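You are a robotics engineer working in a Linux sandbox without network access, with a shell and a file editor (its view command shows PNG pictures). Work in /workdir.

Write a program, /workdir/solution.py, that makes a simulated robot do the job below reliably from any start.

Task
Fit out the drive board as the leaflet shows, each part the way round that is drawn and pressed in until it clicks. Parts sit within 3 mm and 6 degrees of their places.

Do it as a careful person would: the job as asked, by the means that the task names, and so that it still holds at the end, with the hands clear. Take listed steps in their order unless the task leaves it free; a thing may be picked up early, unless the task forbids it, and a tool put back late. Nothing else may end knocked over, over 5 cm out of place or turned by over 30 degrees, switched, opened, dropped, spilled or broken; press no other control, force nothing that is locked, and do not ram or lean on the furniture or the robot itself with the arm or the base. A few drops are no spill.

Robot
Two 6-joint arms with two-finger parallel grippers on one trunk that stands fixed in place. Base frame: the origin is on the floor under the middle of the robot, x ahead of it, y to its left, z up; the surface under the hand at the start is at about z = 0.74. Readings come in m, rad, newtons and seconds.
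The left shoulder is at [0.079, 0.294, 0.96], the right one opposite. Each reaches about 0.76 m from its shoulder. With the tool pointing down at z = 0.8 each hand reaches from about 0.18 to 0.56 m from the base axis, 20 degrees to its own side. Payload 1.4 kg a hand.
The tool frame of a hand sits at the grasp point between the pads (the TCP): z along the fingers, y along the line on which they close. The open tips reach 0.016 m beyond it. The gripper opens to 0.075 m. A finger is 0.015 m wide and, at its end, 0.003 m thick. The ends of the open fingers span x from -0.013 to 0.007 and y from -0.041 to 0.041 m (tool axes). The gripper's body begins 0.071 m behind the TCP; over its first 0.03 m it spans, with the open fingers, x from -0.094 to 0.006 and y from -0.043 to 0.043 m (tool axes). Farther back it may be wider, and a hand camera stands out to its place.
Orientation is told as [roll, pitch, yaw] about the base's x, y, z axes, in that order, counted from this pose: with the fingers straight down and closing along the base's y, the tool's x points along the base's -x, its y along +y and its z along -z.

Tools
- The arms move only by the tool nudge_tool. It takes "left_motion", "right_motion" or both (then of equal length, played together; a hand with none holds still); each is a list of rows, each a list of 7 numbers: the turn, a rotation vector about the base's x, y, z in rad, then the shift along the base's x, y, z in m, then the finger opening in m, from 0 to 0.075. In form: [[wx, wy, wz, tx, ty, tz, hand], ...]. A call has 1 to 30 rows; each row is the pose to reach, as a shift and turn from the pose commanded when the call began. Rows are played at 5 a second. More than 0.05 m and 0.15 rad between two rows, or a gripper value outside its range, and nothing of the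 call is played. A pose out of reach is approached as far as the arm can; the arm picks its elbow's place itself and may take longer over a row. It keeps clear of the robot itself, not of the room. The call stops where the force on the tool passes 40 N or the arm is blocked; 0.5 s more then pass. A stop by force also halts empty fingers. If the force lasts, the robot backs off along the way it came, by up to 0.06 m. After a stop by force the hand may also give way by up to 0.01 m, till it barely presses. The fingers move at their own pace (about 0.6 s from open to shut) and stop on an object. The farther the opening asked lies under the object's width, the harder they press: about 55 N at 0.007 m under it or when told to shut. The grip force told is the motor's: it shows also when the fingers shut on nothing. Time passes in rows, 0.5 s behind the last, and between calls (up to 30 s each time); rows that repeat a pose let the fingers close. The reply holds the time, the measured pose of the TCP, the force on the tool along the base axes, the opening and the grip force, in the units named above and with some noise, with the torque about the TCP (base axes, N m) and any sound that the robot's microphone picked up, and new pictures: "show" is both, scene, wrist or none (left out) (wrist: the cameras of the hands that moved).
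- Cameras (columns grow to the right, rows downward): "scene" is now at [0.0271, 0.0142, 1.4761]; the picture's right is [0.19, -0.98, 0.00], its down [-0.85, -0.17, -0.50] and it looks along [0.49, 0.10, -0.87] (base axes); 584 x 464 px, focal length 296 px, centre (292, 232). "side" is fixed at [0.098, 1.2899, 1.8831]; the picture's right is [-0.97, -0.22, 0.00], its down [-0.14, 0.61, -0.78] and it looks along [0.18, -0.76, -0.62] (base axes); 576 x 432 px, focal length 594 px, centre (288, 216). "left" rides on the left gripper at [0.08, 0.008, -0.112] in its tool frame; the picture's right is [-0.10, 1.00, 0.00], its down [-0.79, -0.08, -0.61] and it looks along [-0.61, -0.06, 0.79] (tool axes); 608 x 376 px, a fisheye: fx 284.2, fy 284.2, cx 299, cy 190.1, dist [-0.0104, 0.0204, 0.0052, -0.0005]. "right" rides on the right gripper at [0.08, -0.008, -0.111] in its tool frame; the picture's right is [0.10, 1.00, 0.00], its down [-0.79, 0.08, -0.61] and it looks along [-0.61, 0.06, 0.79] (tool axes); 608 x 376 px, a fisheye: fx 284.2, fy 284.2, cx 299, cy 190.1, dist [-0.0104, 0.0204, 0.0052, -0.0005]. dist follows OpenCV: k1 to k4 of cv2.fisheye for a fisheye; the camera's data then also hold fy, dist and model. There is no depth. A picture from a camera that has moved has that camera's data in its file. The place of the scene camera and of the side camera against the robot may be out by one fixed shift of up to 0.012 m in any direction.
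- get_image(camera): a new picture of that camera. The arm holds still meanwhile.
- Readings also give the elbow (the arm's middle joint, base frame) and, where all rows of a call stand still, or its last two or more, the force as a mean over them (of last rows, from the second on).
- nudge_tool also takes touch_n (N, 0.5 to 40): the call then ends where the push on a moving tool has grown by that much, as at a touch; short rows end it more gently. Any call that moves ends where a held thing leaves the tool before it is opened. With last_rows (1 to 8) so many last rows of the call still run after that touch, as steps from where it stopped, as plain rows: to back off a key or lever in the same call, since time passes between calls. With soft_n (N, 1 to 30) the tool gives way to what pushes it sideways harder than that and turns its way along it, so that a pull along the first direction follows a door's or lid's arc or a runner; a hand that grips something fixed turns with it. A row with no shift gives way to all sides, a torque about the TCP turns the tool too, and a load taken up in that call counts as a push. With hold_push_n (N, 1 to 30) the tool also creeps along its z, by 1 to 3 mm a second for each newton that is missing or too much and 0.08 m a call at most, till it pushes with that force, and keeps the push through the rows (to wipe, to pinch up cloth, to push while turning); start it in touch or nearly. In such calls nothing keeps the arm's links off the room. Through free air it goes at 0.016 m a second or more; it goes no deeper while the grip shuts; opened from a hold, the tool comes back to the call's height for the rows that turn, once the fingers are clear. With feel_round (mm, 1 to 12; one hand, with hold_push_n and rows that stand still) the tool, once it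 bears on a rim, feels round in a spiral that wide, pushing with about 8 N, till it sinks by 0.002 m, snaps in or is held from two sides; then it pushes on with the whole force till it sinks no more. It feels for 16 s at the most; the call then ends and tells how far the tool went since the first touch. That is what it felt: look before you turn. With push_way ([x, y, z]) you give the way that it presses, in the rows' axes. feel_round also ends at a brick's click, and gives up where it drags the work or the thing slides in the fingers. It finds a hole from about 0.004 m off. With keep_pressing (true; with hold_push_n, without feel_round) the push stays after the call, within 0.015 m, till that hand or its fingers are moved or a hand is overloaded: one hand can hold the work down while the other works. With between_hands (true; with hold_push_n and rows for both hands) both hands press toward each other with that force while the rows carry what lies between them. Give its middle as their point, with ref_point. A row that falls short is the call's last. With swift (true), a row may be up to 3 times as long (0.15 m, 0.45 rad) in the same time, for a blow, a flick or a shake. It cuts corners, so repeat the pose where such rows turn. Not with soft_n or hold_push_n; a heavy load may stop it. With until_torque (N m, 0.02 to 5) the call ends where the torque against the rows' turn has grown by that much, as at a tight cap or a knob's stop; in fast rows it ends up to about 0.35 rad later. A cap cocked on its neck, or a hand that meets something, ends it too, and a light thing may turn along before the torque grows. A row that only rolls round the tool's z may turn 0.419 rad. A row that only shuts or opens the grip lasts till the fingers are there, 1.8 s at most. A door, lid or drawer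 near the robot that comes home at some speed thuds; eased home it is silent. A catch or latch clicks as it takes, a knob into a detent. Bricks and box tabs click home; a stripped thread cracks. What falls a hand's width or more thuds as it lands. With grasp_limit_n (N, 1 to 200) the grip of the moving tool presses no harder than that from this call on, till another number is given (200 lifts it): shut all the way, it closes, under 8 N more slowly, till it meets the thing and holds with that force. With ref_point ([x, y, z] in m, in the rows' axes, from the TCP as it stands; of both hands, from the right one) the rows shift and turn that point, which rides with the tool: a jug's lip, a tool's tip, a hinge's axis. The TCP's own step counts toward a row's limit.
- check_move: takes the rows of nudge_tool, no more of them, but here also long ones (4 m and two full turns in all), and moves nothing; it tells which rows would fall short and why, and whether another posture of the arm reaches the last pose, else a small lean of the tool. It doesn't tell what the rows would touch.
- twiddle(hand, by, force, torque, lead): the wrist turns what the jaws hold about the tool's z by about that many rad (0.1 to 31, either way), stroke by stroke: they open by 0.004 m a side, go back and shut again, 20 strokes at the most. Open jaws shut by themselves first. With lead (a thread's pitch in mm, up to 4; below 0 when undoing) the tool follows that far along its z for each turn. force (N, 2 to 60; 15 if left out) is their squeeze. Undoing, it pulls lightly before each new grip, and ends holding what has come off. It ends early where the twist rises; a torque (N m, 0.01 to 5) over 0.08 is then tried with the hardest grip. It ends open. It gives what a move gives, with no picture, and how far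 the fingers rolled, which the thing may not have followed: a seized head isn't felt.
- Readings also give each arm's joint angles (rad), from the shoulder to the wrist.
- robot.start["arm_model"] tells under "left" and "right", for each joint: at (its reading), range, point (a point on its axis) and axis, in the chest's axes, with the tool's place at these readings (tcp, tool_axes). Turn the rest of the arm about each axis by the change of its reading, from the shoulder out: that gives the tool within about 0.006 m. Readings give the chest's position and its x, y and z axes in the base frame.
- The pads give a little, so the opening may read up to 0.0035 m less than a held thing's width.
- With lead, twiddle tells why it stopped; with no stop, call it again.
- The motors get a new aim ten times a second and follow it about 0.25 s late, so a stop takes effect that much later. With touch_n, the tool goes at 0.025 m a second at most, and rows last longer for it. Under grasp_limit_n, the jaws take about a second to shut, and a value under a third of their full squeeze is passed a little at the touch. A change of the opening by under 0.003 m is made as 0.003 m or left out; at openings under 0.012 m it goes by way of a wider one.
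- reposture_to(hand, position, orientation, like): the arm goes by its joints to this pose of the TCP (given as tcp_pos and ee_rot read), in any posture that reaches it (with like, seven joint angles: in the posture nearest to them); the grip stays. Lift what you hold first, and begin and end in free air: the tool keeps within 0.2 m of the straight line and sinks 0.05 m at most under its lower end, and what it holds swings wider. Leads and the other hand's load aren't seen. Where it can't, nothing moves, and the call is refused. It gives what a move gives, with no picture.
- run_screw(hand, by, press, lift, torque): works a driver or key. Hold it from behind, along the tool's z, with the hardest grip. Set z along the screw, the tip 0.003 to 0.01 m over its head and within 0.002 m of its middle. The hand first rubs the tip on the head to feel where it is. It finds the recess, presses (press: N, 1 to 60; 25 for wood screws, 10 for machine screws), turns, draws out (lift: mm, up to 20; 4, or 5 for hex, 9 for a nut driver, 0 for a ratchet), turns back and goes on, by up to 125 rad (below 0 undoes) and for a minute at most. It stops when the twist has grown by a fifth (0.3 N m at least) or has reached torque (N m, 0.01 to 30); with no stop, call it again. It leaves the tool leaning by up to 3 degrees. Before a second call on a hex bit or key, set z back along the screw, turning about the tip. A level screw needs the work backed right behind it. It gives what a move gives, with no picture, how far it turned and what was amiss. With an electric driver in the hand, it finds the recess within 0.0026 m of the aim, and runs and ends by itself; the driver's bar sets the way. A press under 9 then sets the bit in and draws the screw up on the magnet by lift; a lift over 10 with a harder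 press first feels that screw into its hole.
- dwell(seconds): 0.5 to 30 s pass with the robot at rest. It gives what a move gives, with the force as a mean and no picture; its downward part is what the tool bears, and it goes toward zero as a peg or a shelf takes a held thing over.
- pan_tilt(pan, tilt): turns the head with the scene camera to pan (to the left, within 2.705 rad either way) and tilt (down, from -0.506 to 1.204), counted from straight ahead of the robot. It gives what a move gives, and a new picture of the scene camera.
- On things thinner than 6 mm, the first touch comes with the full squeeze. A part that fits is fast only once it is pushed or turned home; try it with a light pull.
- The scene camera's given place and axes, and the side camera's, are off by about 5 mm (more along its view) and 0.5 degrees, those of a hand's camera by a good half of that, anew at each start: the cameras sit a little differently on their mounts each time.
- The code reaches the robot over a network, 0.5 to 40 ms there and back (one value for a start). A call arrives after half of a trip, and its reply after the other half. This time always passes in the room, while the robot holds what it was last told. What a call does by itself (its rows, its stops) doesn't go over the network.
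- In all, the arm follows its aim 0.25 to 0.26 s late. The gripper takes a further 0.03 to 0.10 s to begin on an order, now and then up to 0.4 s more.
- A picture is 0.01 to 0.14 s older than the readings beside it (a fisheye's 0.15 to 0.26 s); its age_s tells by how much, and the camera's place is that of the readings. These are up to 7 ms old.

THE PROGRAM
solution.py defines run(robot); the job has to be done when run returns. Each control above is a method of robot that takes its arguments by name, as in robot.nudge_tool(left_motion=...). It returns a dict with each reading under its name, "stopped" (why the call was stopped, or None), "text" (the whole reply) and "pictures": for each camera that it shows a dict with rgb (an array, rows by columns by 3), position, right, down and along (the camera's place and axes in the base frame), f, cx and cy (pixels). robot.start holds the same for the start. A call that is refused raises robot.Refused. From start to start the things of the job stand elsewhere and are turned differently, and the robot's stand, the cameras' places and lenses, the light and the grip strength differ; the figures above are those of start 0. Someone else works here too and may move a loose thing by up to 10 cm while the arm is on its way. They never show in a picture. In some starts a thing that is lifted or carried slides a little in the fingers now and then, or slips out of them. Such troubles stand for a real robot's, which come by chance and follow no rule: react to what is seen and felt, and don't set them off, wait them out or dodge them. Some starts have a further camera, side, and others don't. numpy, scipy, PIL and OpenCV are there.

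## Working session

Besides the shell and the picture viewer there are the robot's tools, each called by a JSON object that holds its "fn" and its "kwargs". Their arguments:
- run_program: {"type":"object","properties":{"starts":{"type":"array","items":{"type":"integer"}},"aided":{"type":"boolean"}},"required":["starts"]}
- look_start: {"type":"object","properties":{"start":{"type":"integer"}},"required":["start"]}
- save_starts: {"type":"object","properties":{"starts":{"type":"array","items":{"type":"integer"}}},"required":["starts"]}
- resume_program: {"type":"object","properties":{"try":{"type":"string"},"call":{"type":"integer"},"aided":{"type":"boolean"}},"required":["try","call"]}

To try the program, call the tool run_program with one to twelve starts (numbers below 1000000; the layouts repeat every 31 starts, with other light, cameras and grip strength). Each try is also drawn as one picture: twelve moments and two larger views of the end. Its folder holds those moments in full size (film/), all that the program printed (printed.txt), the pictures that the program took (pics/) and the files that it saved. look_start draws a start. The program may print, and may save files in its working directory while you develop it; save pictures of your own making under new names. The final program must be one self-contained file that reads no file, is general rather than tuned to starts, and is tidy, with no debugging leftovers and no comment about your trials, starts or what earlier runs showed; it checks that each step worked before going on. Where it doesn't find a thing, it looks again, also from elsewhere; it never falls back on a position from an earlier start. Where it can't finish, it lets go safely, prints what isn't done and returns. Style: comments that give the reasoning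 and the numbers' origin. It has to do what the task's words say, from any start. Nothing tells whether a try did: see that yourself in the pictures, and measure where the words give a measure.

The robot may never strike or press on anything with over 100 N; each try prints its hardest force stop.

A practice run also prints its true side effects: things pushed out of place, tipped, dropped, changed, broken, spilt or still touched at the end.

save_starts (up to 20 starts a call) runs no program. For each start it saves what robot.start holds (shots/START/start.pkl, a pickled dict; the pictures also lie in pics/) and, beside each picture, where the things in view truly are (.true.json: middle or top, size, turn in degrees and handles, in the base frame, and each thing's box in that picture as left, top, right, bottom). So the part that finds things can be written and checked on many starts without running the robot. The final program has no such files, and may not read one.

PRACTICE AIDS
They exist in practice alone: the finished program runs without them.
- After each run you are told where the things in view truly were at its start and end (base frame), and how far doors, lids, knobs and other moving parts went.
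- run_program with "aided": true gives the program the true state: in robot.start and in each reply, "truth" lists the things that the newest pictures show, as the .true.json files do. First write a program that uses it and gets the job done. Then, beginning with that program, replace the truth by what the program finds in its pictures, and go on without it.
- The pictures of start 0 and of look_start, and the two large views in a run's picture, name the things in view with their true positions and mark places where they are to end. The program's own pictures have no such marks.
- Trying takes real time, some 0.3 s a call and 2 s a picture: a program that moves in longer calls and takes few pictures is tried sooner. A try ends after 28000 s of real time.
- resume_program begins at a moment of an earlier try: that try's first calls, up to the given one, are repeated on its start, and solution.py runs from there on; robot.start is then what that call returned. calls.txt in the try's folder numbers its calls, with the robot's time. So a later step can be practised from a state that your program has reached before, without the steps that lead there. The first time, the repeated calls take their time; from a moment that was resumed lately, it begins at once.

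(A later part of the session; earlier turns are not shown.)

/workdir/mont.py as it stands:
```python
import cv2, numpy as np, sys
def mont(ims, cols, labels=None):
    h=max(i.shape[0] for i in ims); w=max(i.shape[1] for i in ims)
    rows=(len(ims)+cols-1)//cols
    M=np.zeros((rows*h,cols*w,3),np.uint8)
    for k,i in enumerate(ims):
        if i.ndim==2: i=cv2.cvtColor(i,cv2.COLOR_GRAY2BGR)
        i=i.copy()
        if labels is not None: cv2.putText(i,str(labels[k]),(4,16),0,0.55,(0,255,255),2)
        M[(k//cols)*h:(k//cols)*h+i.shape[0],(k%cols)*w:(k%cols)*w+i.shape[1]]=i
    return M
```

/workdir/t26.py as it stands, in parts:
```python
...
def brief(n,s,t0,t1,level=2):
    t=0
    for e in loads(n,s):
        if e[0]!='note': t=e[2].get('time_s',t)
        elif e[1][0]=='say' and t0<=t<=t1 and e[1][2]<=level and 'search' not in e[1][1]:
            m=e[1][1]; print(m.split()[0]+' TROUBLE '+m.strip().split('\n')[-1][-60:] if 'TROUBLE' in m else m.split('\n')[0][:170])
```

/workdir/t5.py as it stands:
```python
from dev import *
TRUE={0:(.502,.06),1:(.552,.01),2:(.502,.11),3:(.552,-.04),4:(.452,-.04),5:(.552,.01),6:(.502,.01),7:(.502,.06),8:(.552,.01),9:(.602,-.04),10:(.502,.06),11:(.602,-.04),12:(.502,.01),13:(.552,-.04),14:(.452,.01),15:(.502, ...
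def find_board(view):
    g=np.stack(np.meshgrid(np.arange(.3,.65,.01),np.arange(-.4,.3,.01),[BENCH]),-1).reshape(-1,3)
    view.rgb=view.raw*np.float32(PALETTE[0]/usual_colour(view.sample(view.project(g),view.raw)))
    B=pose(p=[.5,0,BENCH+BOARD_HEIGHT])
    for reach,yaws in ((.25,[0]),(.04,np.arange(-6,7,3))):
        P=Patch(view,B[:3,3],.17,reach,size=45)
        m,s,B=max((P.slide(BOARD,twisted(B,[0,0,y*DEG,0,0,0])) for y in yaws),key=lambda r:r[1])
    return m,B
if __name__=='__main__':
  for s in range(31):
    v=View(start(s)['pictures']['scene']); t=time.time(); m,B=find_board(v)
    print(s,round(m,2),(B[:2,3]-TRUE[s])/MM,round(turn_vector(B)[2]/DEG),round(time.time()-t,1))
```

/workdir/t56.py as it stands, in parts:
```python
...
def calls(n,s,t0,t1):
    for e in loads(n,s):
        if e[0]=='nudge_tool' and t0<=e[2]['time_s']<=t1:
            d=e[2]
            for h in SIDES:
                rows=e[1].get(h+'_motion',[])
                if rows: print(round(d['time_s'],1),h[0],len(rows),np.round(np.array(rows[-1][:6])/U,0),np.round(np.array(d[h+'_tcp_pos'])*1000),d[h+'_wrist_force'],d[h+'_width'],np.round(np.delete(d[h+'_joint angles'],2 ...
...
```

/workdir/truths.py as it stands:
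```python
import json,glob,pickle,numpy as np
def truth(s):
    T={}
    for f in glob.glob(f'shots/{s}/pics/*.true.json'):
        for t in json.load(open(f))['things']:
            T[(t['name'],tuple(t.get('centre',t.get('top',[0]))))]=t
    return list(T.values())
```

```bash
cd /workdir && cat src/h_travel.py; sed -n 1,200p src/i_job.py
```

```text
# ---------------------------------------------------------------- getting about


def drawn_in(arm, T, most, bend=0.3):
    """The pose drawn toward the shoulder as far as the reach demands, or None if that takes more than so much (m)."""
    inward = -outward(arm.side, T[:3, 3])[:, 0]
    return next((P for way in np.linspace(0, most, 16) if arm.ease(P := shifted(T, way * inward), bend) > 0), None)


def raised(arm, T, height):
    """A pose over T to swing from. The wrist's friction shifts the command by millimetres, so reach is left to spare."""
    if T[2, 3] >= height and arm.ease(T, SWINGING_BEND) > 0:
        return T
    return drawn_in(arm, shifted(T, EZ * max(height - T[2, 3], 0)), 0.15, SWINGING_BEND)


def lift(arm, height):
    """Slowly straight up. Where the reach ends, the way curves toward the shoulder as the tips come clear."""
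    way = []
    for rise in np.linspace(0, height, 5)[1:]:
        above, most = shifted(arm.T, rise * EZ), rise ** 2 / 0.07
        within = drawn_in(arm, above, most, 1.5 * LEAST_BEND)
        way.append(shifted(above, -most * outward(arm.side, above[:3, 3])[:, 0]) if within is None else within)
    arm.follow([arm.reading_for(T) for T in way])


def swing_between(arm, A, B, bulge):
    """Readings from A to B in steps that a row may take. All joints turn evenly, with a bulge added on the way."""
    a, b = joints_for(arm.side, A), joints_for(arm.side, B)
    share = np.linspace(0, 1, 80)[:, None]
    joints = a + share * (b - a) + np.sin(np.pi * share) * bulge
    ease = arm.errors.slack(joints, 0.3)
    if ease.min() < min(ease[0], ease[-1], 0.1) - 0.01:
        return None
    way, last = [], A
    for T, ahead in itertools.pairwise(link_frames(arm.side, q)[6] for q in joints[1:]):
        distance, angle = gap(last, ahead)
        if distance > 0.04 or angle > 0.13:
            way.append(last := T)
    return way + [B]


def is_free(relief, arm, T, hand):
    balls = arm_points(arm.side, joints_for(arm.side, T))
    return relief.room(carry(T, hand), 14) > 0.012 and relief.room(balls[balls[:, 0] > 0.2], 45) > 0.045


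def apartness(arm, T, hand, other):
    """How much farther (m) than it should the arm at a pose stays from the other arm at a pose of its own."""
    balls = [arm_points(a.side, joints_for(a.side, P)) for a, P in ((arm, T), (arm.other, other))]
    return min(cdist(*balls).min() - 0.12, cdist(carry(T, hand), balls[1]).min() - 0.065,
               cdist(carry(other, BODY), balls[0]).min() - 0.065,
               hand_clearance(carry(inverse(other) @ T, hand), arm.other.opening) - 0.015)


def step_aside(arm, relief):
    """The step of 0.04 m that takes an arm farthest from the other one."""
    hand = np.vstack(hand_points(arm.opening))
    steps = [shifted(arm.T, 0.04 * unit(np.array(way))) for way in itertools.product((-1, 0, 1), repeat=3) if any(way)]
    steps = [T for T in steps if arm.ease(T) > 0 and is_free(relief, arm, T, hand)]
    if steps:
        arm.back_off(max(steps, key=lambda T: apartness(arm, T, hand, arm.other.T))[:3, 3] - arm.T[:3, 3])


def travel(arm, T, relief, jaws=None):
    """Up, across and down to a pose, at the least height that clears everything. The jaws move once the hand is up.

    If the direct ways are barred, as by the other arm, ever wider detours are tried.
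    """
    hand = [*hand_points(arm.opening), *hand_points(arm.opening if jaws is None else jaws)]
    if arm.load:
        hand.append(carry(inverse(arm.hold), surface_points(arm.load.kind.shape.solids, 10)))
    hand, here, other, ends = np.vstack(hand), arm.T, arm.other.T, []
    # Where the hands are close at the start or at the goal, it is enough that they come no closer.
    least = min(0, *(apartness(arm, P, hand, other) - 0.003 for P in (here, T)))

    def is_clear(P):
        return is_free(relief, arm, P, hand) and apartness(arm, P, hand, other) > least

    for height in BENCH + np.array([0.05, 0.08, 0.11, 0.14, 0.18, 0.23, 0.3]):
        A, B = raised(arm, here, height), raised(arm, T, height)
        if A is not None and B is not None and is_clear(A) and is_clear(B):
            if all(apartness(arm, P, hand, other) > least - 0.005 for P in between(here, A) + between(B, T)):
                ends.append((A, B))
    bulges = np.random.default_rng(0).normal(size=(120, 6)) * np.linspace(0.15, 0.6, 120)[:, None]
    for (A, B), bulge in [(pair, 0) for pair in ends] + list(zip(itertools.cycle(ends), bulges)):
        start, end = arm.reading if A is here else arm.reading_for(A), arm.errors.reading_for(B)
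        across = swing_between(arm, start, end, bulge)
        if across and all(map(is_clear, map(arm.errors.true, across[-2::-1]))):
            arm.local = np.zeros(6)
            up = [] if A is here else between(arm.reading, start)
            down = [] if B is T else between(end, arm.reading_for(T), 0.03)
            if jaws is not None:
                arm.follow(up)
                up = []
            if arm.ease(T, SWINGING_BEND) < 0:
                arm.follow(up + across, jaws)
                up = across = []
            arm.follow(up + across + down, jaws)
            return
    raise Trouble(f"there is no free way for the {arm.name} arm")


def parking(side):
    return pose(aimed(0.6 * side, 0), (0.27, 0.46 * side, 1.0))


LOOKING = attitudes(range(-135, 136, 15), range(-20, 71, 10), (0, 45, -45, 90, -90))
# Places in the camera's frame that lie in the upper half of its picture, clear of the fingers, and a cost for each.
SIGHTS, SIGHT_COSTS = (np.array(column) for column in zip(*[
    (distance * unit(np.array([right, -up, 1])), cost) for distance in (0.18, 0.22, 0.26, 0.3, 0.35)
    for right, up, cost in ((0, 0.21, 0), (0, 0.42, 0.3), (0.4, 0.25, 0.5), (-0.4, 0.25, 0.5))]))


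def from_side(heading, slope, distance):
    """A wish for a camera that looks toward a heading, at a slope from straight down (degrees), from that far."""
    eye = -distance * aimed(heading * DEG, slope * DEG)[:, 2]
    return lambda offsets: np.linalg.norm(offsets - eye, axis=1) / 0.05


def viewpoint(arm, points, wish, relief, scene, rivals):
    """The best tool pose for seeing some points past a scene, clear of the other arm at each of its rival poses.

    The wish gives the cost of camera places, counted from the points' middle. The hand stays higher than the
    tallest loose thing, the card in its stand, in case that has been moved.
    """
    middle, hand = points.mean(0), np.vstack(hand_points(WIDEST))
    tools = poses(LOOKING[:, None], middle - carry(arm.mount, SIGHTS) @ LOOKING.transpose(0, 2, 1))
    eyes, ease = (tools @ arm.mount)[:, :3, 3], arm.ease(tools)
    cost = wish(eyes - middle) + np.tile(SIGHT_COSTS, len(LOOKING)) + np.abs(tools[:, 2, 1]) + np.exp(-np.abs(ease) / 0.2)
    order = np.flatnonzero(ease > 0.12)
    rough = carry_all(tools[order], hand[::9])
    free = (relief.room(rough, 18) > 0.02) & (rough[..., 2].min(1) > BENCH + 0.08)
    for other in rivals:
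        free[free] = hand_clearance(carry(inverse(other), rough[free]), arm.other.opening) > 0.055
    best, least = None, np.inf
    for k in sorted(order[free], key=cost.__getitem__)[:400]:
        if cost[k] >= least:
            break
        to = points - eyes[k]
        total = cost[k] + 5 * (cast(scene, eyes[k], unit(to))[0] < np.linalg.norm(to, axis=1)).mean()
        if total < least and is_free(relief, arm, shifted(tools[k], -0.01 * EZ), hand):
            if all(apartness(arm, tools[k], hand, other) > 0.035 for other in rivals):
                best, least = tools[k], total
    if best is None:
        raise Trouble(f"the {arm.name} hand finds no place to look from")
    return best


# ---------------------------------------------------------------- the job

# Where parts may be set down: between the board and the bench's front edge, in the board's frame.
STAGE = np.array([(-0.215, -0.3, 0), (0, -0.3, 0), (0, 0.27, 0), (-0.215, 0.27, 0)])
# Looks of the left hand, mirrored for the right one: the point in the board's frame, then the arguments of from_side.
FIRST_LOOKS = [((-0.16, 0.22), 20, 25, 0.3), ((0.07, 0.17), -15, 25, 0.3), ((-0.13, 0.03), 0, 25, 0.3), ((-0.02, 0.06), -85, 35, 0.27)]
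FURTHER_LOOKS = [((0.13, 0.05), -70, 30, 0.24), ((0.1, 0.24), 0, 20, 0.24), ((-0.17, 0.08), -60, 20, 0.24),
                 ((-0.08, 0.27), -30, 20, 0.24), ((0, 0.05), 0, 10, 0.24), ((-0.1, 0.2), -110, 30, 0.24)]
# Attempts at a socket: the steps of force (N), a shift across the slot, and rocking turns. Push fits take 6 to 30 N, but
# a part that won't go mostly sits on the rim, as the pictures may be a millimetre out, or it is in but tilted.
ROCKS = 3 * DEG * np.array([EX, -EX, EY, -EY])
ATTEMPTS = [((15, 21, 25), 0, ()), ((15, 21, 25), 0.9 * MM, ROCKS), ((15, 21, 26, 30), -0.9 * MM, ROCKS)]
MOST_STROKES = 24


class Job:
    def __init__(self, robot):
        self.robot, self.bench = robot, Bench()
        self.arms = [Arm(robot, name) for name in SIDES]
        self.arms[0].other, self.arms[1].other = self.arms[::-1]
        self.dislikes = {}  # for each kind, what its holds cost extra after they failed, by arm and hold
        self.tried = None  # the kind, arm and hold that are being tried
        self.strokes = []

    # ------------------------------------------------------------ looking

    def park(self, arm):
        if gap(arm.T, parking(arm.side))[0] > 0.04:
            travel(arm, parking(arm.side), self.bench.relief())

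    def face(self, arm, point, wish):
        """Turn a hand's camera on a patch of the bench."""
        patch = point + 0.025 * np.array([(x, y, 0.2) for x in (-1, 0, 1) for y in (-1, 0, 1)])
        relief = self.bench.relief()
        travel(arm, viewpoint(arm, patch, wish, relief, self.bench.scene(), [arm.other.T]), relief, WIDEST)

    def on_bench(self, arm, x, y):
        return carry(self.bench.board, (x, arm.side * y, -BOARD_HEIGHT))

    def survey(self):
        """Find the board with the head's camera, and all else with the hands' cameras, which learn their errors on it."""
        bench = self.bench
        for arm in self.arms:
            self.park(arm)
        overview = View(self.robot.pan_tilt(pan=0.0, tilt=1.0)["pictures"]["scene"])
        bench.find_board(overview)
        bench.find_leaflets(overview)
        for arm in self.arms:
            views = []
            for place, heading, slope, distance in FIRST_LOOKS:
                self.face(arm, self.on_bench(arm, *place), from_side(arm.side * heading, slope, distance))
                views.append(arm.picture())
                bench.balance(views[-1])
            self.park(arm)
            arm.fit_mount(views)
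            for k in (2, 3, 1, 0):
                arm.local = np.zeros(6)
                arm.place(views[k])
                bench.balance(views[k])
                if not arm.errors.sights:
                    bench.aim_at_board(views[k])
                bench.locate_camera(arm, views[k], reaches=(10, 6, 3, 2))
                gain = bench.balance(views[k])
                arm.gain = gain if arm.gain is None else arm.gain
            arm.local = np.zeros(6)
            bench.views += views
        bench.review()

    def look(self, arm):
        """A picture from a hand. The board in it tells where the hand truly is."""
        view, other = arm.picture(), arm.other
        view.hand += [(shape, inverse(view.T) @ T) for shape, T in whole_hand(other.T, other.opening)]
        bare = list(view.hand)
        view.hand += [(a.load.kind.shape, inverse(view.T) @ a.load_pose) for a in self.arms if a.load]
        self.bench.balance(view)
        view.placed = self.bench.locate_camera(arm, view, reaches=(8, 4, 2))
        view.hand = bare
        return view

    def seek(self, kinds):
        """Look round the places of things that have moved, then all over the bench, till those kinds are complete."""
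        bench, looks = self.bench, []
        for thing in [t for t in bench.things if not t.sure]:
            arm = min(self.arms, key=lambda a: np.linalg.norm(shoulder(a.side) - thing.middle))
            looks += [(arm, np.r_[thing.middle[:2], BENCH], arm.side * heading, 20, 0.26) for heading in (0, -70)]
        first = len(looks)
        for group in (FURTHER_LOOKS[:1], FURTHER_LOOKS[1:]):
            looks += [(arm, self.on_bench(arm, *place), arm.side * heading, *more) for arm in self.arms for place, heading, *more in group]
        for count, (arm, point, *side) in enumerate(looks, 1):
            self.park(arm.other)
            self.face(arm, point, from_side(*side))
            bench.views.append(self.look(arm))
            if count >= first:
                bench.review()
                if not any(map(bench.lacks, kinds)):
                    return
        bench.views = []
        raise Trouble("not in sight: " + ", ".join(kind.name for kind in kinds if bench.lacks(kind)))

    def refit(self, arm, thing):
        """Fit a thing that is at rest in a new picture. Without the board in view, it gives the hand's height."""
        view, others = self.look(arm), self.bench.scene(thing)
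        prior = stiffness((0.6, 0.6, 5), (4, 4, 0.8 if view.placed else 3))
        fit = fit_part([view], thing.kind, thing.T, prior, others, (8, 4, 2))
        score = agreement([view], thing.kind, fit.T, others)
        self.bench.views = [view]
        if Edges(view, thing.kind.shape, thing.T, others, 2).sharp.sum() < 10:
            return score  # it is hidden from here, so the picture tells nothing about it
        if score < PRESENT:
            thing.sure = False
            raise Trouble(f"the {thing.kind.name} isn't where it was")
        rise = 0 if view.placed else (carry(fit.T, thing.kind.middle) - thing.middle)[2]
        arm.local[5] -= rise
        thing.T = fit.T
        thing.check_way_round([view], others)
        thing.T = shifted(thing.T, -rise * EZ)
        return score

    def find_load(self, arm, earlier=0):
        """Measure how a part sits in the jaws, and tell how well that agrees with the pictures.

        That takes both hands' cameras: the holding hand's own one judges depth too poorly. If the earlier agreement is
        given, the hold is only refined, unless the pictures now agree so much worse that the part may have slipped.
        """
        views = [self.look(arm), self.look(arm.other)]
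        kind, others, tool = arm.load.kind, self.bench.scene(), arm.T
        # Between the pads it slides and turns about the line on which they close, and it rocks a little.
        prior = stiffness((2, 3, 1.5), (2.5, 0.6, 2.5), tool)
        fits = [fit_part(views, kind, arm.load_pose, prior * (6 if earlier else 1), others, (6, 3, 2)).T]
        scores = [agreement(views, kind, fits[0], others)]
        if not earlier or scores[0] < 0.85 * earlier:
            slipped = sorted(tool @ SLIPS @ inverse(arm.hold), key=lambda T: -agreement(views, kind, T, others))
            fits += [fit_part(views, kind, T, prior, others, (6, 3, 2)).T for T in slipped[:4]]
            scores += [agreement(views, kind, T, others) - 0.03 for T in fits[1:]]  # a slip has to be clearly better
        if max(scores) > PRESENT:
            arm.load.T = fits[np.argmax(scores)]
            is_turned = arm.load.check_way_round(views, others)
            arm.hold = inverse(arm.load.T) @ tool
            if is_turned:
                raise Trouble(f"the {kind.name} is another way round than it seemed")
        return max(scores)

    # ------------------------------------------------------------ handling

    def take(self, thing, pick, aside):
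        """Come down on a part with two looks on the way, grasp it and lift it."""
        arm, hold, relief = pick.arm, pick.hold, self.bench.relief(thing)
        plays = [play for play in (0.014, 0.01) if relief.room(carry(thing.T @ hold, hand_points(pick.span + play)[0]), 3) > MM]
        self.tried = thing.kind, arm, pick.number
        self.park(arm.other)
        travel(arm, shifted(thing.T @ hold, HOVER * EZ), self.bench.relief(), pick.span + max(plays, default=0.007))
        for height, step in ((0.012, 0.015), (0, 0.008)):
            planned = thing.T
            self.refit(arm, thing)
            distance, angle = gap(planned @ hold, thing.T @ hold)
            if distance > 0.008 or angle > 10 * DEG:
                raise Trouble(f"the {thing.kind.name} lies otherwise than it seemed")
            arm.go(shifted(thing.T @ hold, height * EZ), step, within=0.01 if height else 0.001)
        self.grasp(arm, thing, thing.T, pick.number, pick.span)
        self.bench.take(thing)
        if aside or pick.span != holds_of(thing.kind).width[pick.number]:
            arm.meant = None
        lift(arm, 0.036)

    def grasp(self, arm, thing, T, number, span):
        """Shut the jaws on a part at pose T. They centre it and mostly turn it square; the pads give by up to 3.5 mm."""
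        holds, opened = holds_of(thing.kind), arm.jaws
        hold, width = holds.T[number], holds.width[number]
        arm.wait(3, jaws=0)
        # Jaws that close along the pins may pass over them, and then hold the body alone.
        body = thing.kind.grips[0][0].points @ hold[:3, 1]
        if abs(hold[2, 1]) > 0.9 and arm.opening < np.ptp(body) + 1.5 * MM:
            hold, width = shifted(hold, hold[:3, 1] * (body.mean() - hold[:3, 3] @ hold[:3, 1])), round(np.ptp(body), 4)
        if not width - 4 * MM < arm.opening < span + 1.5 * MM:
            arm.wait(3, jaws=max(opened, arm.opening + 0.006))
            thing.sure, self.bench.views = False, []
            raise Trouble(f"the {arm.name} hand didn't get the {thing.kind.name} as meant")
        H, square = inverse(T) @ arm.T, arm.opening < width + 1.5 * MM
        if square:
            H = turned(H, np.cross(H[:3, 1], hold[:3, 1]), thing.kind.middle)
        arm.load, arm.width, arm.meant = thing, width if square else round(arm.opening + MM, 3), number
        arm.hold = shifted(H, H[:3, 1] * ((hold - H)[:3, 3] @ H[:3, 1]))

    def let_go(self, arm, T, seat=None):
        """Open, lift the hand and look whether the part has stayed at pose T."""
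        thing, arm.load = arm.load, None
        thing.T, thing.seat = T, seat
        self.bench.things.append(thing)
        arm.wait(3, jaws=arm.opening + 0.008)
        lift(arm, HOVER)
        self.refit(arm, thing)

    def set_down(self, arm, T):
        self.park(arm.other)
        travel(arm, shifted(T, 0.02 * EZ) @ arm.hold, self.bench.relief())
        self.look(arm)
        arm.go(T @ arm.hold, step=0.008, within=0.001)
        self.let_go(arm, settled(arm.load.kind, arm.load_pose))

    def hand_over(self, giver, number, meeting):
```

```bash
cd /workdir && sed -n 201,480p src/i_job.py; cat src/j_run.py
```

```text
        """The other hand comes up along its fingers, guided by its own camera, and shuts before this one opens."""
        taker, thing, relief = giver.other, giver.load, self.bench.relief()
        hold, width = holds_of(thing.kind).T[number], holds_of(thing.kind).width[number]
        self.tried = thing.kind, taker, number
        self.park(taker)
        travel(giver, meeting @ giver.hold, relief)
        travel(taker, giver.load_pose @ hold @ STANDOFF, relief, width + PASSING_PLAY)
        self.find_load(giver)
        holds = holds_of(thing.kind)
        cramped = taker.ease(np.array([giver.load_pose @ hold, giver.load_pose @ hold @ STANDOFF])).min() < 0.07
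        if cramped or holds.passing_costs(giver.hold, giver.width, -MM)[holds.takers == number] == np.inf:
            raise Trouble(f"the {thing.kind.name} has slid in the {giver.name} hand")
        try:
            for back, within in ((0.028, 0.01), (0, 0.001), (0, 0.001)):
                view = self.look(taker)
                prior = stiffness(1.2, 2 if view.placed else 4)
                seen = fit_part([view], thing.kind, giver.load_pose, prior, self.bench.scene(), (10, 6, 3, 2)).T
                target = seen @ hold @ pose(p=-back * EZ)
                if gap(taker.T, target)[0] > 1.2 * MM:
                    taker.go(target, step=0.012, within=within)
            if gap(taker.T, target)[0] > 4 * MM:
                raise Trouble(f"the {taker.name} hand doesn't get to the {thing.kind.name}")
            self.grasp(taker, thing, seen, number, width)
            giver.load, thing.sure = None, True
            giver.wait(3, jaws=giver.width + PASSING_PLAY)
        finally:
            empty = taker if giver.load else giver
            empty.back_off(-0.07 * empty.T[:3, 2])
        self.park(giver)

    def post_watcher(self, arm, T):
        """Set the idle hand where its camera sees the held part at pose T across the other camera's line of sight."""
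        tool, points = T @ arm.hold, carry(T, surface_points(arm.load.kind.shape.solids, 9))
        sight = unit((tool @ arm.mount)[:3, 3] - points.mean(0))

        def wish(offsets):
            ways = unit(offsets)
            return np.linalg.norm(offsets, axis=1) / 0.08 + 4 * (ways @ sight) ** 2 + 3 * np.abs(ways[:, 2] - 0.55)

        relief, scene = self.bench.relief(), self.bench.scene() + whole_hand(tool, arm.opening)
        # The robot keeps its arms apart by their commands, and the command of a press lies well beyond the part.
        rivals = [tool, shifted(tool, HOVER * EZ), arm.bearing(shifted(tool, -0.01 * EZ), inverse(arm.hold)[:3, 3], 25)]
        try:
            travel(arm.other, viewpoint(arm.other, points, wish, relief, scene, rivals), relief, WIDEST)
        except Trouble:
            return False
        return True

    def line_up(self, arm, goal, watched):
        """Bring the held part to a pose from above, in steps, with a look after each."""
        score = self.find_load(arm) if watched else 0
        for count, height in enumerate((0.006, 0, 0, 0)):
            arm.go(arm.eased(shifted(goal, height * EZ), arm.hold) @ arm.hold, step=0.01, within=0.003 if height else 0.0006)
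            if watched and count < 2:
                score = self.find_load(arm, score)
            else:
                self.look(arm)
            miss = twist_between(arm.load_pose, arm.eased(goal, arm.hold))
            if not height and np.linalg.norm(miss[3:5]) < 0.7 * MM and np.linalg.norm(miss[:3]) < 1.5 * DEG:
                break

    def plug(self, arm, seat, goal):
        """Line the part up over its socket, press it in till it clicks, and check that it stays there."""
        kind, mouth = arm.load.kind, shifted(goal, EZ * seat.depth)
        self.tried = kind, arm, arm.meant
        self.park(arm.other)
        travel(arm, shifted(mouth, 0.025 * EZ) @ arm.hold, self.bench.relief())
        watched = self.post_watcher(arm, mouth)
        for forces, shift, rocks in ATTEMPTS:
            across = shift * (EX if kind is CARD else EY)
            self.line_up(arm, shifted(mouth, 2.5 * MM * EZ + across), watched)
            arm.clicked = arm.hindered = False
            arm.play(between(arm.aim, shifted(arm.aim, EZ * (goal[2, 3] + 5 * MM - arm.load_pose[2, 3])), 0.004))
            arm.press(arm.eased(shifted(goal, across), arm.hold) @ arm.hold, inverse(arm.hold)[:3, 3], forces, rocks)
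            if arm.clicked:
                return self.let_go(arm, goal, seat)
            arm.back_off(EZ * (seat.depth + 0.008), 0.008)
            if arm.hindered:
                self.park(arm.other)
                watched = False
        self.dislike(kind, arm, arm.meant)
        raise Trouble(f"the {kind.name} didn't click in")

    def slide(self, thing, stroke):
        """Come down with the shut finger tips on or behind a part, and move it along the bench."""
        arm, tip = stroke.arm, pose(p=lowest_tips(stroke.axes[None])[0])
        self.strokes.append(stroke)
        self.park(arm.other)
        travel(arm, tips_at(stroke.axes[None], stroke.way[0] + 0.03 * EZ)[0], self.bench.relief(), 0)
        self.refit(arm, thing)
        tips = [pose(stroke.axes, point + (thing.middle - stroke.origin) * [1, 1, 0]) for point in stroke.way]
        tools = [drawn_in(arm, arm.eased(T, inverse(tip)) @ inverse(tip), 8 * MM, 1.3 * LEAST_BEND) for T in tips]
        if any(T is None for T in tools):
            raise Trouble(f"the {arm.name} arm can't reach so far")
        arm.go(shifted(tools[0], 5 * MM * EZ), step=0.008, within=0.001)
        aims = [arm.bearing(arm.reading_for(T), tip[:3, 3], stroke.force) for T in tools]
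        thing.T, thing.sure, self.bench.views = shifted(thing.T, stroke.shift), False, []
        arm.play(between(arm.aim, aims[0], 0.004) + aims[:1])
        if not arm.reply["stopped"]:
            arm.play(aims[1:] + aims[-1:])
        arm.back_off(0.03 * EZ - 4 * MM * outward(arm.side, arm.T[:3, 3])[:, 0], 0.008)

    # ------------------------------------------------------------ deciding

    def plan(self, thing, relief=None):
        """The plan for a part and the first free seat of its kind."""
        bench, kind = self.bench, thing.kind
        seat = next(seat for seat in SEATS if seat.kind is kind and not bench.is_filled(seat))
        relief = relief or bench.relief(thing)
        dislike = self.dislikes.setdefault(kind, np.zeros((2, len(holds_of(kind).T))))
        return Plan(self.arms, seat, bench.board, relief, relief.free_spots(carry(bench.board, STAGE), 4), dislike)

    def carry_on(self, arm):
        """Plug the held part in, pass it to the other hand or set it down, whichever is the cheapest way on."""
        plan, cost, goal, takers = self.plan(arm.load), np.inf, None, []
        if arm.meant is not None:
            cost, goal = plan.seat_pose(arm)
            takers = plan.takers(arm) if cost > PASSING + 0.5 else []
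        stage_cost, stage = plan.stage_pose(arm) if min([cost] + [c for c, _ in takers]) > REGRASP + 2 else (np.inf, None)
        for taker_cost, number in takers:
            if taker_cost < min(cost, stage_cost):
                meeting = meeting_pose(arm, plan.holds.T[number], plan.relief)
                if meeting is not None:
                    return self.hand_over(arm, number, meeting)
        if min(cost, stage_cost) == np.inf:
            raise Trouble(f"there is no place for the {arm.load.kind.name}")
        if cost <= stage_cost:
            return self.plug(arm, plan.seat, goal)
        return self.set_down(arm, stage)

    def fetch(self, things, aside):
        """Take the handiest of some parts. If none can be taken, make room or slide one nearer."""
        pick, thing = min(((self.plan(t).pick(t.T, aside), t) for t in things), key=lambda pair: pair[0].cost)
        if pick.cost < np.inf:
            self.take(thing, pick, aside)
        elif not any(self.get_at(t, aside) for t in things) and not any(self.get_at(t, True) for t in self.neighbours(thing)):
            raise Trouble(f"the {thing.kind.name} is out of reach")

    def neighbours(self, thing):
        others = [t for t in self.bench.loose() if t is not thing and t.kind is not CARD]
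        apart = {t: np.linalg.norm(t.middle - thing.middle) for t in others}
        return sorted((t for t in others if apart[t] < 0.16), key=apart.get)

    def get_at(self, thing, aside):
        """Make one move toward a part that can't be grasped: clear a neighbour away, or slide it. Tells if there is one."""
        bench = self.bench
        movable = {t: pick for t in self.neighbours(thing) if (pick := self.plan(t).pick(t.T, True)).cost < np.inf}
        if thing.kind is not CARD and self.plan(thing).pick(thing.T, aside).cost < np.inf:
            return False
        hindering = [t for t in movable if self.plan(thing, bench.relief(thing, t)).pick(thing.T, aside).cost < np.inf]
        stroke = Stroke(np.inf)
        if not hindering and thing.kind is not CARD and len(self.strokes) < MOST_STROKES:
            stroke = plan_stroke(self.arms, thing, bench.relief(thing), self.strokes)
            if movable and stroke.cost > 15:
                cleared = plan_stroke(self.arms, thing, bench.relief(thing, *movable), self.strokes)
                hindering = list(movable) if cleared.cost < stroke.cost - 5 else []
        if hindering:
            self.take(hindering[0], movable[hindering[0]], True)
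        elif stroke.cost < np.inf:
            self.slide(thing, stroke)
        return bool(hindering) or stroke.cost < np.inf

    def will_be_awkward(self, thing):
        """Whether a part near or behind the board is much harder to take once the earlier steps are done."""
        bench, place = self.bench, [seat.kind for seat in SEATS].index(thing.kind)
        x, y, _ = carry(inverse(bench.board), thing.middle)
        if place == 0 or x < (0 if abs(y) > 0.18 else -0.12):
            return False
        gone = [t for t in bench.loose() if t.kind in [seat.kind for seat in SEATS[:place]]]
        later = bench.relief(thing, *gone, seated=SEATS[:place])
        cost = self.plan(thing, later).pick(thing.T, False).cost
        return cost == np.inf or cost > self.plan(thing).pick(thing.T, False).cost + REGRASP

    def tidy(self):
        """The move that is due before any new part is taken. Tells whether there was one."""
        for arm in self.arms:
            if arm.popped is not None:
                self.bench.unseat(arm.popped)
                arm.popped = None
        holder = next((arm for arm in self.arms if arm.load), None)
        unsure = [t.kind for t in self.bench.things if not t.sure]
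        if holder:
            self.carry_on(holder)
        elif unsure:
            self.seek(unsure)
        return bool(holder or unsure)

    def complete_survey(self):
        missing = [kind for kind in WANTED if kind.grips and self.bench.lacks(kind)]
        if missing:
            self.seek(missing)
        return True

    def gather(self):
        """Bring forward what the card and the drivers would shut off behind the board."""
        if self.tidy():
            return False
        awkward = [t for t in self.bench.loose() if self.will_be_awkward(t)]
        if awkward:
            self.fetch(awkward, True)
        return not awkward

    def fill(self, seat):
        if self.tidy():
            return False
        if self.bench.is_filled(seat):
            return True
        things = [t for t in self.bench.loose() if t.kind is seat.kind]
        if things:
            # One that stands loose in a socket has to go first, since it bars that socket.
            self.fetch([t for t in things if self.bench.is_slotted(t.kind, t.T)] or things, False)
        else:
            self.seek([seat.kind])
        return False

    def dislike(self, kind, arm, number):
        """Add to the cost of an arm's holds that lie within 20 degrees of one that failed."""
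        self.dislikes[kind][self.arms.index(arm)] += 0.7 * are_alike(holds_of(kind).T, holds_of(kind).T[number], 20)

    def recover(self):
        """After a trouble: part arms that hinder each other, note what has fallen, and distrust the hold that was tried."""
        if "other arm" in self.arms[0].reply["text"]:
            for arm in 2 * self.arms:
                step_aside(arm, self.bench.relief())
        for arm in self.arms:
            if arm.load:
                arm.wait(2)
            if arm.has_lost_load:
                thing, arm.load = arm.load, None
                thing.T, thing.sure = settled(thing.kind, arm.load_pose), False
                self.bench.things.append(thing)
                self.bench.views, self.tried = [], None
        if self.tried:
            self.dislike(*self.tried)

    def persist(self, task, patience):
        """Make a task's moves till it says that it is done, through so many troubles. Tells whether it is."""
        for _ in range(40):
            try:
                self.tried = None
                if task():
                    return True
            except (Trouble, self.robot.Refused) as trouble:
                print("Trying again:", trouble)
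                self.recover()
                patience -= 1
                if patience == 0:
                    break
        return False

    def withdraw(self):
        """Set down whatever is still held and take both hands away."""
        holder = next((arm for arm in self.arms if arm.load), None)
        if holder:
            holder.meant = None
            self.carry_on(holder)
            return False
        self.arms.reverse()
        for arm in self.arms:
            self.park(arm)
        return True

    def work(self):
        self.survey()
        self.persist(self.complete_survey, 1)
        self.persist(self.gather, 4)
        # Each round takes in one more step, and so puts back any earlier part that has come out before it goes on.
        for count in range(1, len(STEPS) + 2):
            if not all([self.persist(functools.partial(self.fill, seat), 10) for step in STEPS[:count] for seat in step]):
                break


def run(robot):
    job = Job(robot)
    try:
        job.work()
    except (Trouble, robot.Refused) as trouble:
        print("Giving up:", trouble)
    job.persist(job.withdraw, 4)
    undone = [f"{seat.kind.name} ({seat.name})" for seat in SEATS if not job.bench.is_filled(seat)]
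    print("Not done: " + ", ".join(undone) if undone else "All parts are in and have clicked.")
```

```bash
cd /workdir && cat t26.py t56.py dev.py | head -150; ls runs | tail -12; cat /tmp/smoke.txt
```

```text
from dev import *
from t5 import TRUE
def heldtrace(n,s,t0,t1):
    for v in looks(n,s,t0,t1):
        if t0<=v.t<=t1:
            h=v.held or v.other_held
            if not h: continue
            k=KINDS[h[0]]; tr=true_of(v,k,h[1],s); c=carry(h[1],k.middle)
            if tr: print(f"{v.t:.0f} {v.h[0]}{'*' if v.held else ' '} true in board {np.round((carry(inverse(v.B),tr[0]))/MM,0)} yaw {tr[2]} tilt {tr[1]} est-true {np.round((c-tr[0])/MM,1)} esttilt {np.arccos(min(1,h[1][2,2]))/DEG:.0f}")
def crops(n,s,times,size=300,r=.04):
    vs=looks(n,s,min(times)-5,max(times)+5); out=[]
    for t in times:
        v=min(vs,key=lambda v:abs(v.t-t)); h=v.held or v.other_held; k=KINDS[h[0]]; p=carry(h[1],k.middle); uv=v.project(p); q=r*284/np.linalg.norm(v.T[:3,3]-p)
        im=overlay(v,[(k.shape,h[1])],v.scene,size,(*(uv-q),*(uv+q))); cv2.putText(im,f'{v.t:.0f}{v.h[0]}',(3,14),0,.5,(0,255,255)); out.append(im)
    return out
if __name__=='__main__':
    a=sys.argv[1:]; heldtrace(*map(int,a))

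def brief(n,s,t0,t1,level=2):
    t=0
    for e in loads(n,s):
        if e[0]!='note': t=e[2].get('time_s',t)
        elif e[1][0]=='say' and t0<=t<=t1 and e[1][2]<=level and 'search' not in e[1][1]:
            m=e[1][1]; print(m.split()[0]+' TROUBLE '+m.strip().split('\n')[-1][-60:] if 'TROUBLE' in m else m.split('\n')[0][:170])
from t26 import *
import io,contextlib
def troubles(n,s,ctx=2):
    f=io.StringIO()
    with contextlib.redirect_stdout(f): brief(n,s,0,2000,1)
    L=f.getvalue().split('\n'); show=set()
    for i,l in enumerate(L):
        if 'TROUBLE' in l: show|=set(range(i-ctx,i+1))
    print('==',s)
    for i in sorted(show): print(L[i][:150].replace('<run_path>.Trouble: ',''))
def calls(n,s,t0,t1):
    for e in loads(n,s):
        if e[0]=='nudge_tool' and t0<=e[2]['time_s']<=t1:
            d=e[2]
            for h in SIDES:
                rows=e[1].get(h+'_motion',[])
                if rows: print(round(d['time_s'],1),h[0],len(rows),np.round(np.array(rows[-1][:6])/U,0),np.round(np.array(d[h+'_tcp_pos'])*1000),d[h+'_wrist_force'],d[h+'_width'],np.round(np.delete(d[h+'_joint angles'],2),2),d['stopped'] or '',d.get('heard') or '')
if __name__=='__main__':
    for s in sys.argv[2:]: troubles(int(sys.argv[1]),int(s))
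import os
os.environ['OMP_NUM_THREADS']=os.environ['OPENBLAS_NUM_THREADS']='1'
import glob,pickle,time,sys
for _f in sorted(glob.glob('/workdir/src/*.py')): exec(compile(open(_f).read(),_f,'exec'))
from mont import mont
from truths import truth
np.set_printoptions(precision=2,suppress=True,linewidth=200)
def load(n,name='log.pkl'): return pickle.load(open(glob.glob(f'/workdir/runs/{n:03d}_*/{name}')[0],'rb'))
def pic(d): return list(d['pictures'].values())[0]
def overlay(view,items,others=(),f=3,box=None,pad=14,gamma=.75):
    im=(255*(np.clip(view.rgb,0,255)/255)**gamma).astype(np.uint8)[...,::-1]
    Es=[Edges(view,s,T,others,2) for s,T in items]
    if box is None:
        uv=np.vstack([view.project(carry(T,s.corners)) for s,T in items]); box=(*(uv.min(0)-pad),*(uv.max(0)+pad))
    x0,y0,x1,y1=[int(v) for v in np.clip(box,0,[im.shape[1]-8,im.shape[0]-8,im.shape[1],im.shape[0]])]
    x1=max(x1,x0+8); y1=max(y1,y0+8)
    if f>20: f=f/max(x1-x0,y1-y0)
    im=cv2.resize(np.ascontiguousarray(im[y0:y1,x0:x1]),None,fx=f,fy=f,interpolation=cv2.INTER_CUBIC)
    for E,(s,T) in zip(Es,items):
        if not len(E.uv): continue
        w=E.match(T,1.)[1]
        for u,a in zip(E.uv,w):
            q=((u-[x0,y0]+.5)*f-.5)
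            cv2.circle(im,(int(q[0]*8),int(q[1]*8)),8,(255,255,0) if a>.3 else (255,0,255),-1,cv2.LINE_AA,3)
    return im
R0=np.diag([-1.,1,-1])
def tool(d,h): return pose(Rotation.from_euler('xyz',d[h+'_ee_rot']).as_matrix()@R0,d[h+'_tcp_pos'])
def start(s): return pickle.load(open(f'/workdir/shots/{s}/start.pkl','rb'))
MOUNT0={'left':pose(Rotation.from_matrix([[-0.0975, -0.7867, -0.6096], [0.9952, -0.077, -0.0599], [0.0002, -0.6125, 0.7905]]).as_matrix(),[.0801,.00785,-.1111]),'right':pose(Rotation.from_matrix([[0.0974, -0.7868, -0.6095], [0.9952, 0.0771, 0.0595], [0.0002, -0.6124, 0.7905]]).as_matrix(),[.0801,-.00785,-.1107])}
def mount_of(ds,h):
    vs=[View(d['pictures'][h],MOUNT0[h]) for d in ds]
    f=fit_edges(vs,both_fingers(.075),np.eye(4),stiffness(.05,3),(),(12,6,3))
    return inverse(f.T)@MOUNT0[h]
def hview(d,h,M,T=None):
    v=View(d['pictures'][h],T); v.hand=seen_hand(inverse(M),d[h+'_width']); return v
@functools.lru_cache(1)
def loads(n,s,name='log.pkl'):
    f=open(f'/workdir/runs/{n:03d}_start{s}/{name}','rb'); L=[pickle.load(f)]
    if isinstance(L[0],list): return L[0]
    while True:
        try: L.append(pickle.load(f))
        except Exception: return L
KINDS={k.name:k for k in (TRAY,HOLDER,CARD,RED,PURPLE,BLUE,GREEN,YELLOW,JUMPER,RELAY,STAND)}
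U=np.array([DEG]*3+[MM]*3)
def ilooks(n,s,t0=0,t1=1e9,want=None):
    L=loads(n,s)
    for i,e in enumerate(L):
        if e[0]=='note' and e[1][0]=='look':
            _,tag,h,T,M,gain,held,B,*more=e[1]; d=L[more[3]][2] if len(more)>3 else next(x for x in L[i::-1] if x[0]!='note')[2]
            if not t0<=d['time_s']<=t1 or (want and not want(i,e[1])): continue
            v=View(d['pictures'][h],T,gain); v.hand=seen_hand(inverse(M),d[h+'_width']); v.tag,v.h,v.held,v.B,v.d,v.M,v.i=tag,h,held,B,d,M,i
            v.t=d['time_s']
            if more:
                v.things=[(KINDS[n],T) for n,T in more[0]]; v.scene=[(BOARD,B)]+[(k.shape,T) for k,T in v.things]; v.other,v.other_held=more[1:3]; v.hand+=[(sh,inverse(v.T)@P) for sh,P in whole_hand(v.other,d[('left' if h=='right' else 'right')+'_width'])]
            yield v
def looks(*a): return list(ilooks(*a))
def says(n,s,t0=0,t1=1e9,level=2):
    t=0
    for e in loads(n,s):
        if e[0]!='note': t=e[2].get('time_s',t)
        elif e[1][0]=='say' and t0<=t<=t1 and (len(e[1])<3 or e[1][2]<=level): print(e[1][1][:700])
def trace(n,s,word,t0,t1,h,near):
    for e in loads(n,s):
        if e[0]=='nudge_tool' and t0<=e[2]['time_s']<=t1:
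            d=e[2]; ts=[t for t in d.get('truth',[]) if word in t['name']]
            t=min(ts,key=lambda t:np.linalg.norm(np.array(t['centre'])[:2]-near)) if ts else None
            print(round(d['time_s'],1),len(e[1].get(h+'_motion',[])),'P' if d['pictures'] else ' ',np.round(np.array(d[h+'_tcp_pos'])*1000,1),np.round(np.array(d[h+'_ee_rot'])/DEG,1),d[h+'_wrist_force'],d[h+'_width'],t and (t['centre'],t['yaw'],t['tilt']),d.get('heard') or '')
def true_of(v,kind,T,s):
    """True middle (in the program's frame) and tilt of the thing nearest to pose T."""
    from t5 import TRUE
    Bt=pose(p=(*TRUE[s%31],.768)); F=v.B@inverse(Bt); c=carry(T,kind.middle)
    ts=[t for t in v.d.get('truth',[]) if t['name'].split()[-1]==kind.name.split()[-1]]
    if not ts: return None
    t=min(ts,key=lambda t:np.linalg.norm(carry(F,t['centre'])-c))
    return carry(F,t['centre']),t['tilt'],t['yaw']
018_start66
018_start67
018_start68
018_start71
018_start73
018_start77
018_start87
018_start89
019_start66
020_start66
021_start66
022_start66
```

```bash
cd /workdir && grep -l "pop" runs/01[5-8]_*/printed.txt runs/00*/printed.txt runs/01[0-4]*/printed.txt 2>/dev/null; grep -n "pop" runs/*/printed.txt | cut -c1-200; python3 t56.py 18 71 87 | cut -c1-170
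```

```text
runs/017_start34/printed.txt
runs/018_start66/printed.txt
runs/017_start34/printed.txt:6:  !! t349 right None heard pop
runs/018_start66/printed.txt:1:  !! t280 left None heard pop
== 71

t64 seek ['processor card', 'relay']
t427 TROUBLE not in sight: processor card, relay
t550 slide relay at [735.  30.] left F1 lean 57 az -42 close [0.7 0.1 0.7] at [726.  63. 757.] by [ 14. -54.]
t580 seek ['relay']
t931 TROUBLE not in sight: relay
t978 grasp left lean 52 az -37 close [ 0.6  0.8 -0. ] at [729. 225. 762.] w 42.0/28.8
t979 stage lean 52 az -59 close [ 0.9  0.5 -0. ] at [ 395. -247.  761.]
t992 TROUBLE the yellow fuse isn't where it was
t1004 slide green fuse at [733. 136.] left F1 lean 44 az -3 close [-0.7  0.3 -0.7] at [722. 101. 741.] by [10. 39.]
t1050 seek ['green fuse']
t1060 TROUBLE the relay is out of reach
t1060 TROUBLE the relay is out of reach
t1271 grasp right lean 6 az -30 close [ 0.4  0.9 -0. ] at [ 482. -126.  773.] w 20.0/18.9
t1272 stage lean 6 az 30 close [-0.5  0.9 -0. ] at [ 400. -172.  774.]
t1282 TROUBLE the red driver isn't where it was
== 87

t54 slide loop jumper at [689. -32.] right F1 lean 38 az 43 close [-0.8 -0.1 -0.5] at [686.  -8. 745.] by [ 17. -62.]
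t92 TROUBLE the loop jumper isn't where it was
t92 seek ['loop jumper']
t339 TROUBLE not in sight: loop jumper
t1396 seek ['loop jumper']
t1403 take loop jumper left cost 10.8  at [699.  93. 746.]
t1412 TROUBLE the left arm can't reach so far
```

```bash
cd /workdir && python3 - <<'E'
from t56 import *
brief(17,34,320,380,1)
calls(17,34,340,352)
print('71'); brief(18,71,0,1100,1)
E
grep -v "^ *t[0-9]* seek" runs/018_start71/printed.txt | head -40; ls runs/018_start71 runs/018_start71/film
```

```text
  lined [-0.2 -0.2  0.1  1.  -0.2  0.1] looks 6
t332 TROUBLE <run_path>.Trouble: the left arm can't reach so far
t332 take red driver right cost 1.9  at [569.  28. 783.]
t348 grasp right lean 36 az -2 close [ 0.  1. -0.] at [566.  29. 801.] w 20.0/19.0
  !! t349 right None heard pop
t349 plug axis 2 right lean 36 az -0 close [ 0.  1. -0.] at [564.  28. 801.]
  watcher True eye [-62. 285.  85.] lean 50 az -75 close [ 1.   0.3 -0. ] at [533. 180. 849.]
  lined [ 0.1  0.3 -0.3 -0.2 -0.5  0.8] looks 4
t379 take red driver left cost 2.0  at [370. 133. 755.]
341.8 r 16 [ -3.  14. -90. -14. 168.  -3.] [563.  32. 850.] [-5.5, -4.7, 0.0] 0.0343 [0.64 1.03 0.89 0.62 1.92 0.55]  
342.5 r 1 [0. 0. 0. 0. 0. 0.] [563.  31. 850.] [-2.0, -1.3, 0.0] 0.0343 [0.64 1.03 0.89 0.62 1.92 0.55]  
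343.8 r 2 [ -1.   0.  -1.   4.  -0. -26.] [568.  33. 826.] [-0.9, -1.3, 1.1] 0.0343 [0.65 1.1  0.86 0.6  1.96 0.56]  
344.5 r 1 [0. 0. 0. 0. 0. 0.] [568.  33. 826.] [-3.7, -4.6, 1.1] 0.0343 [0.65 1.1  0.85 0.6  1.96 0.56]  
345.8 r 2 [ -0.   1.   0.  -2.   0. -14.] [565.  32. 811.] [-5.8, -4.6, 0.4] 0.0343 [0.65 1.11 0.88 0.57 1.96 0.56]  
346.5 r 1 [ 0.  0. -0.  1.  1.  0.] [567.  33. 812.] [-5.0, -5.3, -0.2] 0.0343 [0.65 1.12 0.87 0.57 1.96 0.56]  
347.8 r 3 [0. 0. 0. 0. 0. 0.] [567.  33. 812.] [-6.8, -4.9, -0.1] 0.019 [0.65 1.13 0.85 0.58 1.95 0.56]  
349.2 r 4 [ 0. -0.  0.  0.  0. 36.] [566.  33. 846.] [-9.5, -7.1, -0.7] 0.019 [0.65 1.1  0.77 0.7  1.95 0.56]  pop
350.6 r 3 [ 1. -1.  1. -0. -2. -3.] [566.  31. 844.] [-6.1, -4.8, 0.7] 0.019 [0.64 1.05 0.87 0.62 1.94 0.56]  
71
t64 seek ['processor card', 'relay']
t427 TROUBLE <run_path>.Trouble: not in sight: processor card, relay
t427 slide green fuse at [737.  99.] left F1 lean 52 az -46 close [0.8 0.2 0.6] at [737.  70. 745.] by [ 0. 56.]
t478 seek ['green fuse']
t494 slide yellow fuse at [771. 169.] left F1 lean 60 az -40 close [0.7 0.1 0.7] at [790. 146. 745.] by [-32.  55.]
t534 seek ['yellow fuse']
t550 slide relay at [735.  30.] left F1 lean 57 az -42 close [0.7 0.1 0.7] at [726.  63. 757.] by [ 14. -54.]
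t580 seek ['relay']
t931 TROUBLE <run_path>.Trouble: not in sight: relay
t931 take yellow fuse left cost 12.3 aside at [739. 218. 745.]
t978 grasp left lean 52 az -37 close [ 0.6  0.8 -0. ] at [729. 225. 762.] w 42.0/28.8
t979 stage lean 52 az -59 close [ 0.9  0.5 -0. ] at [ 395. -247.  761.]
t992 TROUBLE <run_path>.Trouble: the yellow fuse isn't where it was
t992 seek ['yellow fuse']
t1004 slide green fuse at [733. 136.] left F1 lean 44 az -3 close [-0.7  0.3 -0.7] at [722. 101. 741.] by [10. 39.]
t1050 seek ['green fuse']
t1060 TROUBLE <run_path>.Trouble: the relay is out of reach
t1060 TROUBLE <run_path>.Trouble: the relay is out of reach
t1060 take processor card right cost 4.7  at [ 624. -241.  780.]
Trying again: not in sight: processor card, relay
t427 slide green fuse at [737.  99.] left F1 lean 52 az -46 close [0.8 0.2 0.6] at [737.  70. 745.] by [ 0. 56.]
t494 slide yellow fuse at [771. 169.] left F1 lean 60 az -40 close [0.7 0.1 0.7] at [790. 146. 745.] by [-32.  55.]
t550 slide relay at [735.  30.] left F1 lean 57 az -42 close [0.7 0.1 0.7] at [726.  63. 757.] by [ 14. -54.]
Trying again: not in sight: relay
Trying again: the yellow fuse isn't where it was
t1004 slide green fuse at [733. 136.] left F1 lean 44 az -3 close [-0.7  0.3 -0.7] at [722. 101. 741.] by [10. 39.]
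Trying again: the relay is out of reach
Trying again: the relay is out of reach
Trying again: the red driver isn't where it was
CUT
cpu 903
runs/018_start71:
calls.txt
film
film.png
log.pkl
pics
printed.txt
solution.py

runs/018_start71/film:
00_0s.png
01_24s.png
02_48s.png
03_144s.png
04_252s.png
05_367s.png
06_485s.png
07_652s.png
08_852s.png
09_1153s.png
10_1419s.png
11_1702s.png
```

```bash
cd /workdir && python3 - <<'E'
from t56 import *
brief(17,34,150,335,1)
E
cat /tmp/smoke.txt
```

```text
  watcher True eye [ 26. 291.  93.] lean 60 az -75 close [ 0.8 -0.2  0.6] at [620. 127. 859.]
  lined [ 0.7 -0.7 -0.1  1.9  3.5  5.2] looks 6
  !! t182 right stopped in row 2 (right hand): the force on the tool passed its limit at 44 N (the reading heard None
t183 no click processor card
  lined [ 0.1  0.2  0.5 -0.   0.2 -1.1] looks 4
t210 take red driver right cost 1.4  at [ 423. -188.  755.]
t234 grasp right lean 30 az 83 close [-1.   0.1  0. ] at [ 423. -191.  772.] w 20.0/19.0
t235 plug axis 3 right lean 30 az 0 close [-0.  1. -0.] at [564. -12. 800.]
  watcher True eye [ 14. 292.  87.] lean 50 az -90 close [ 1.  0. -0.] at [573. 146. 851.]
  lined [-0.1 -0.1  0.  -0.1  1.   0. ] looks 6
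t275 take red driver left cost 1.5  at [366. -76. 755.]
t288 grasp left lean 30 az -100 close [ 1.  -0.2  0. ] at [367. -74. 771.] w 20.0/19.0
t289 plug axis 2 left lean 30 az -0 close [ 0.  1. -0.] at [565.  28. 800.]
  watcher True eye [  13. -291.   87.] lean 50 az 90 close [-1. -0. -0.] at [ 576. -130.  849.]
  lined [-0.2 -0.2  0.1  1.  -0.2  0.1] looks 6
t332 TROUBLE <run_path>.Trouble: the left arm can't reach so far
t332 take red driver right cost 1.9  at [569.  28. 783.]
```

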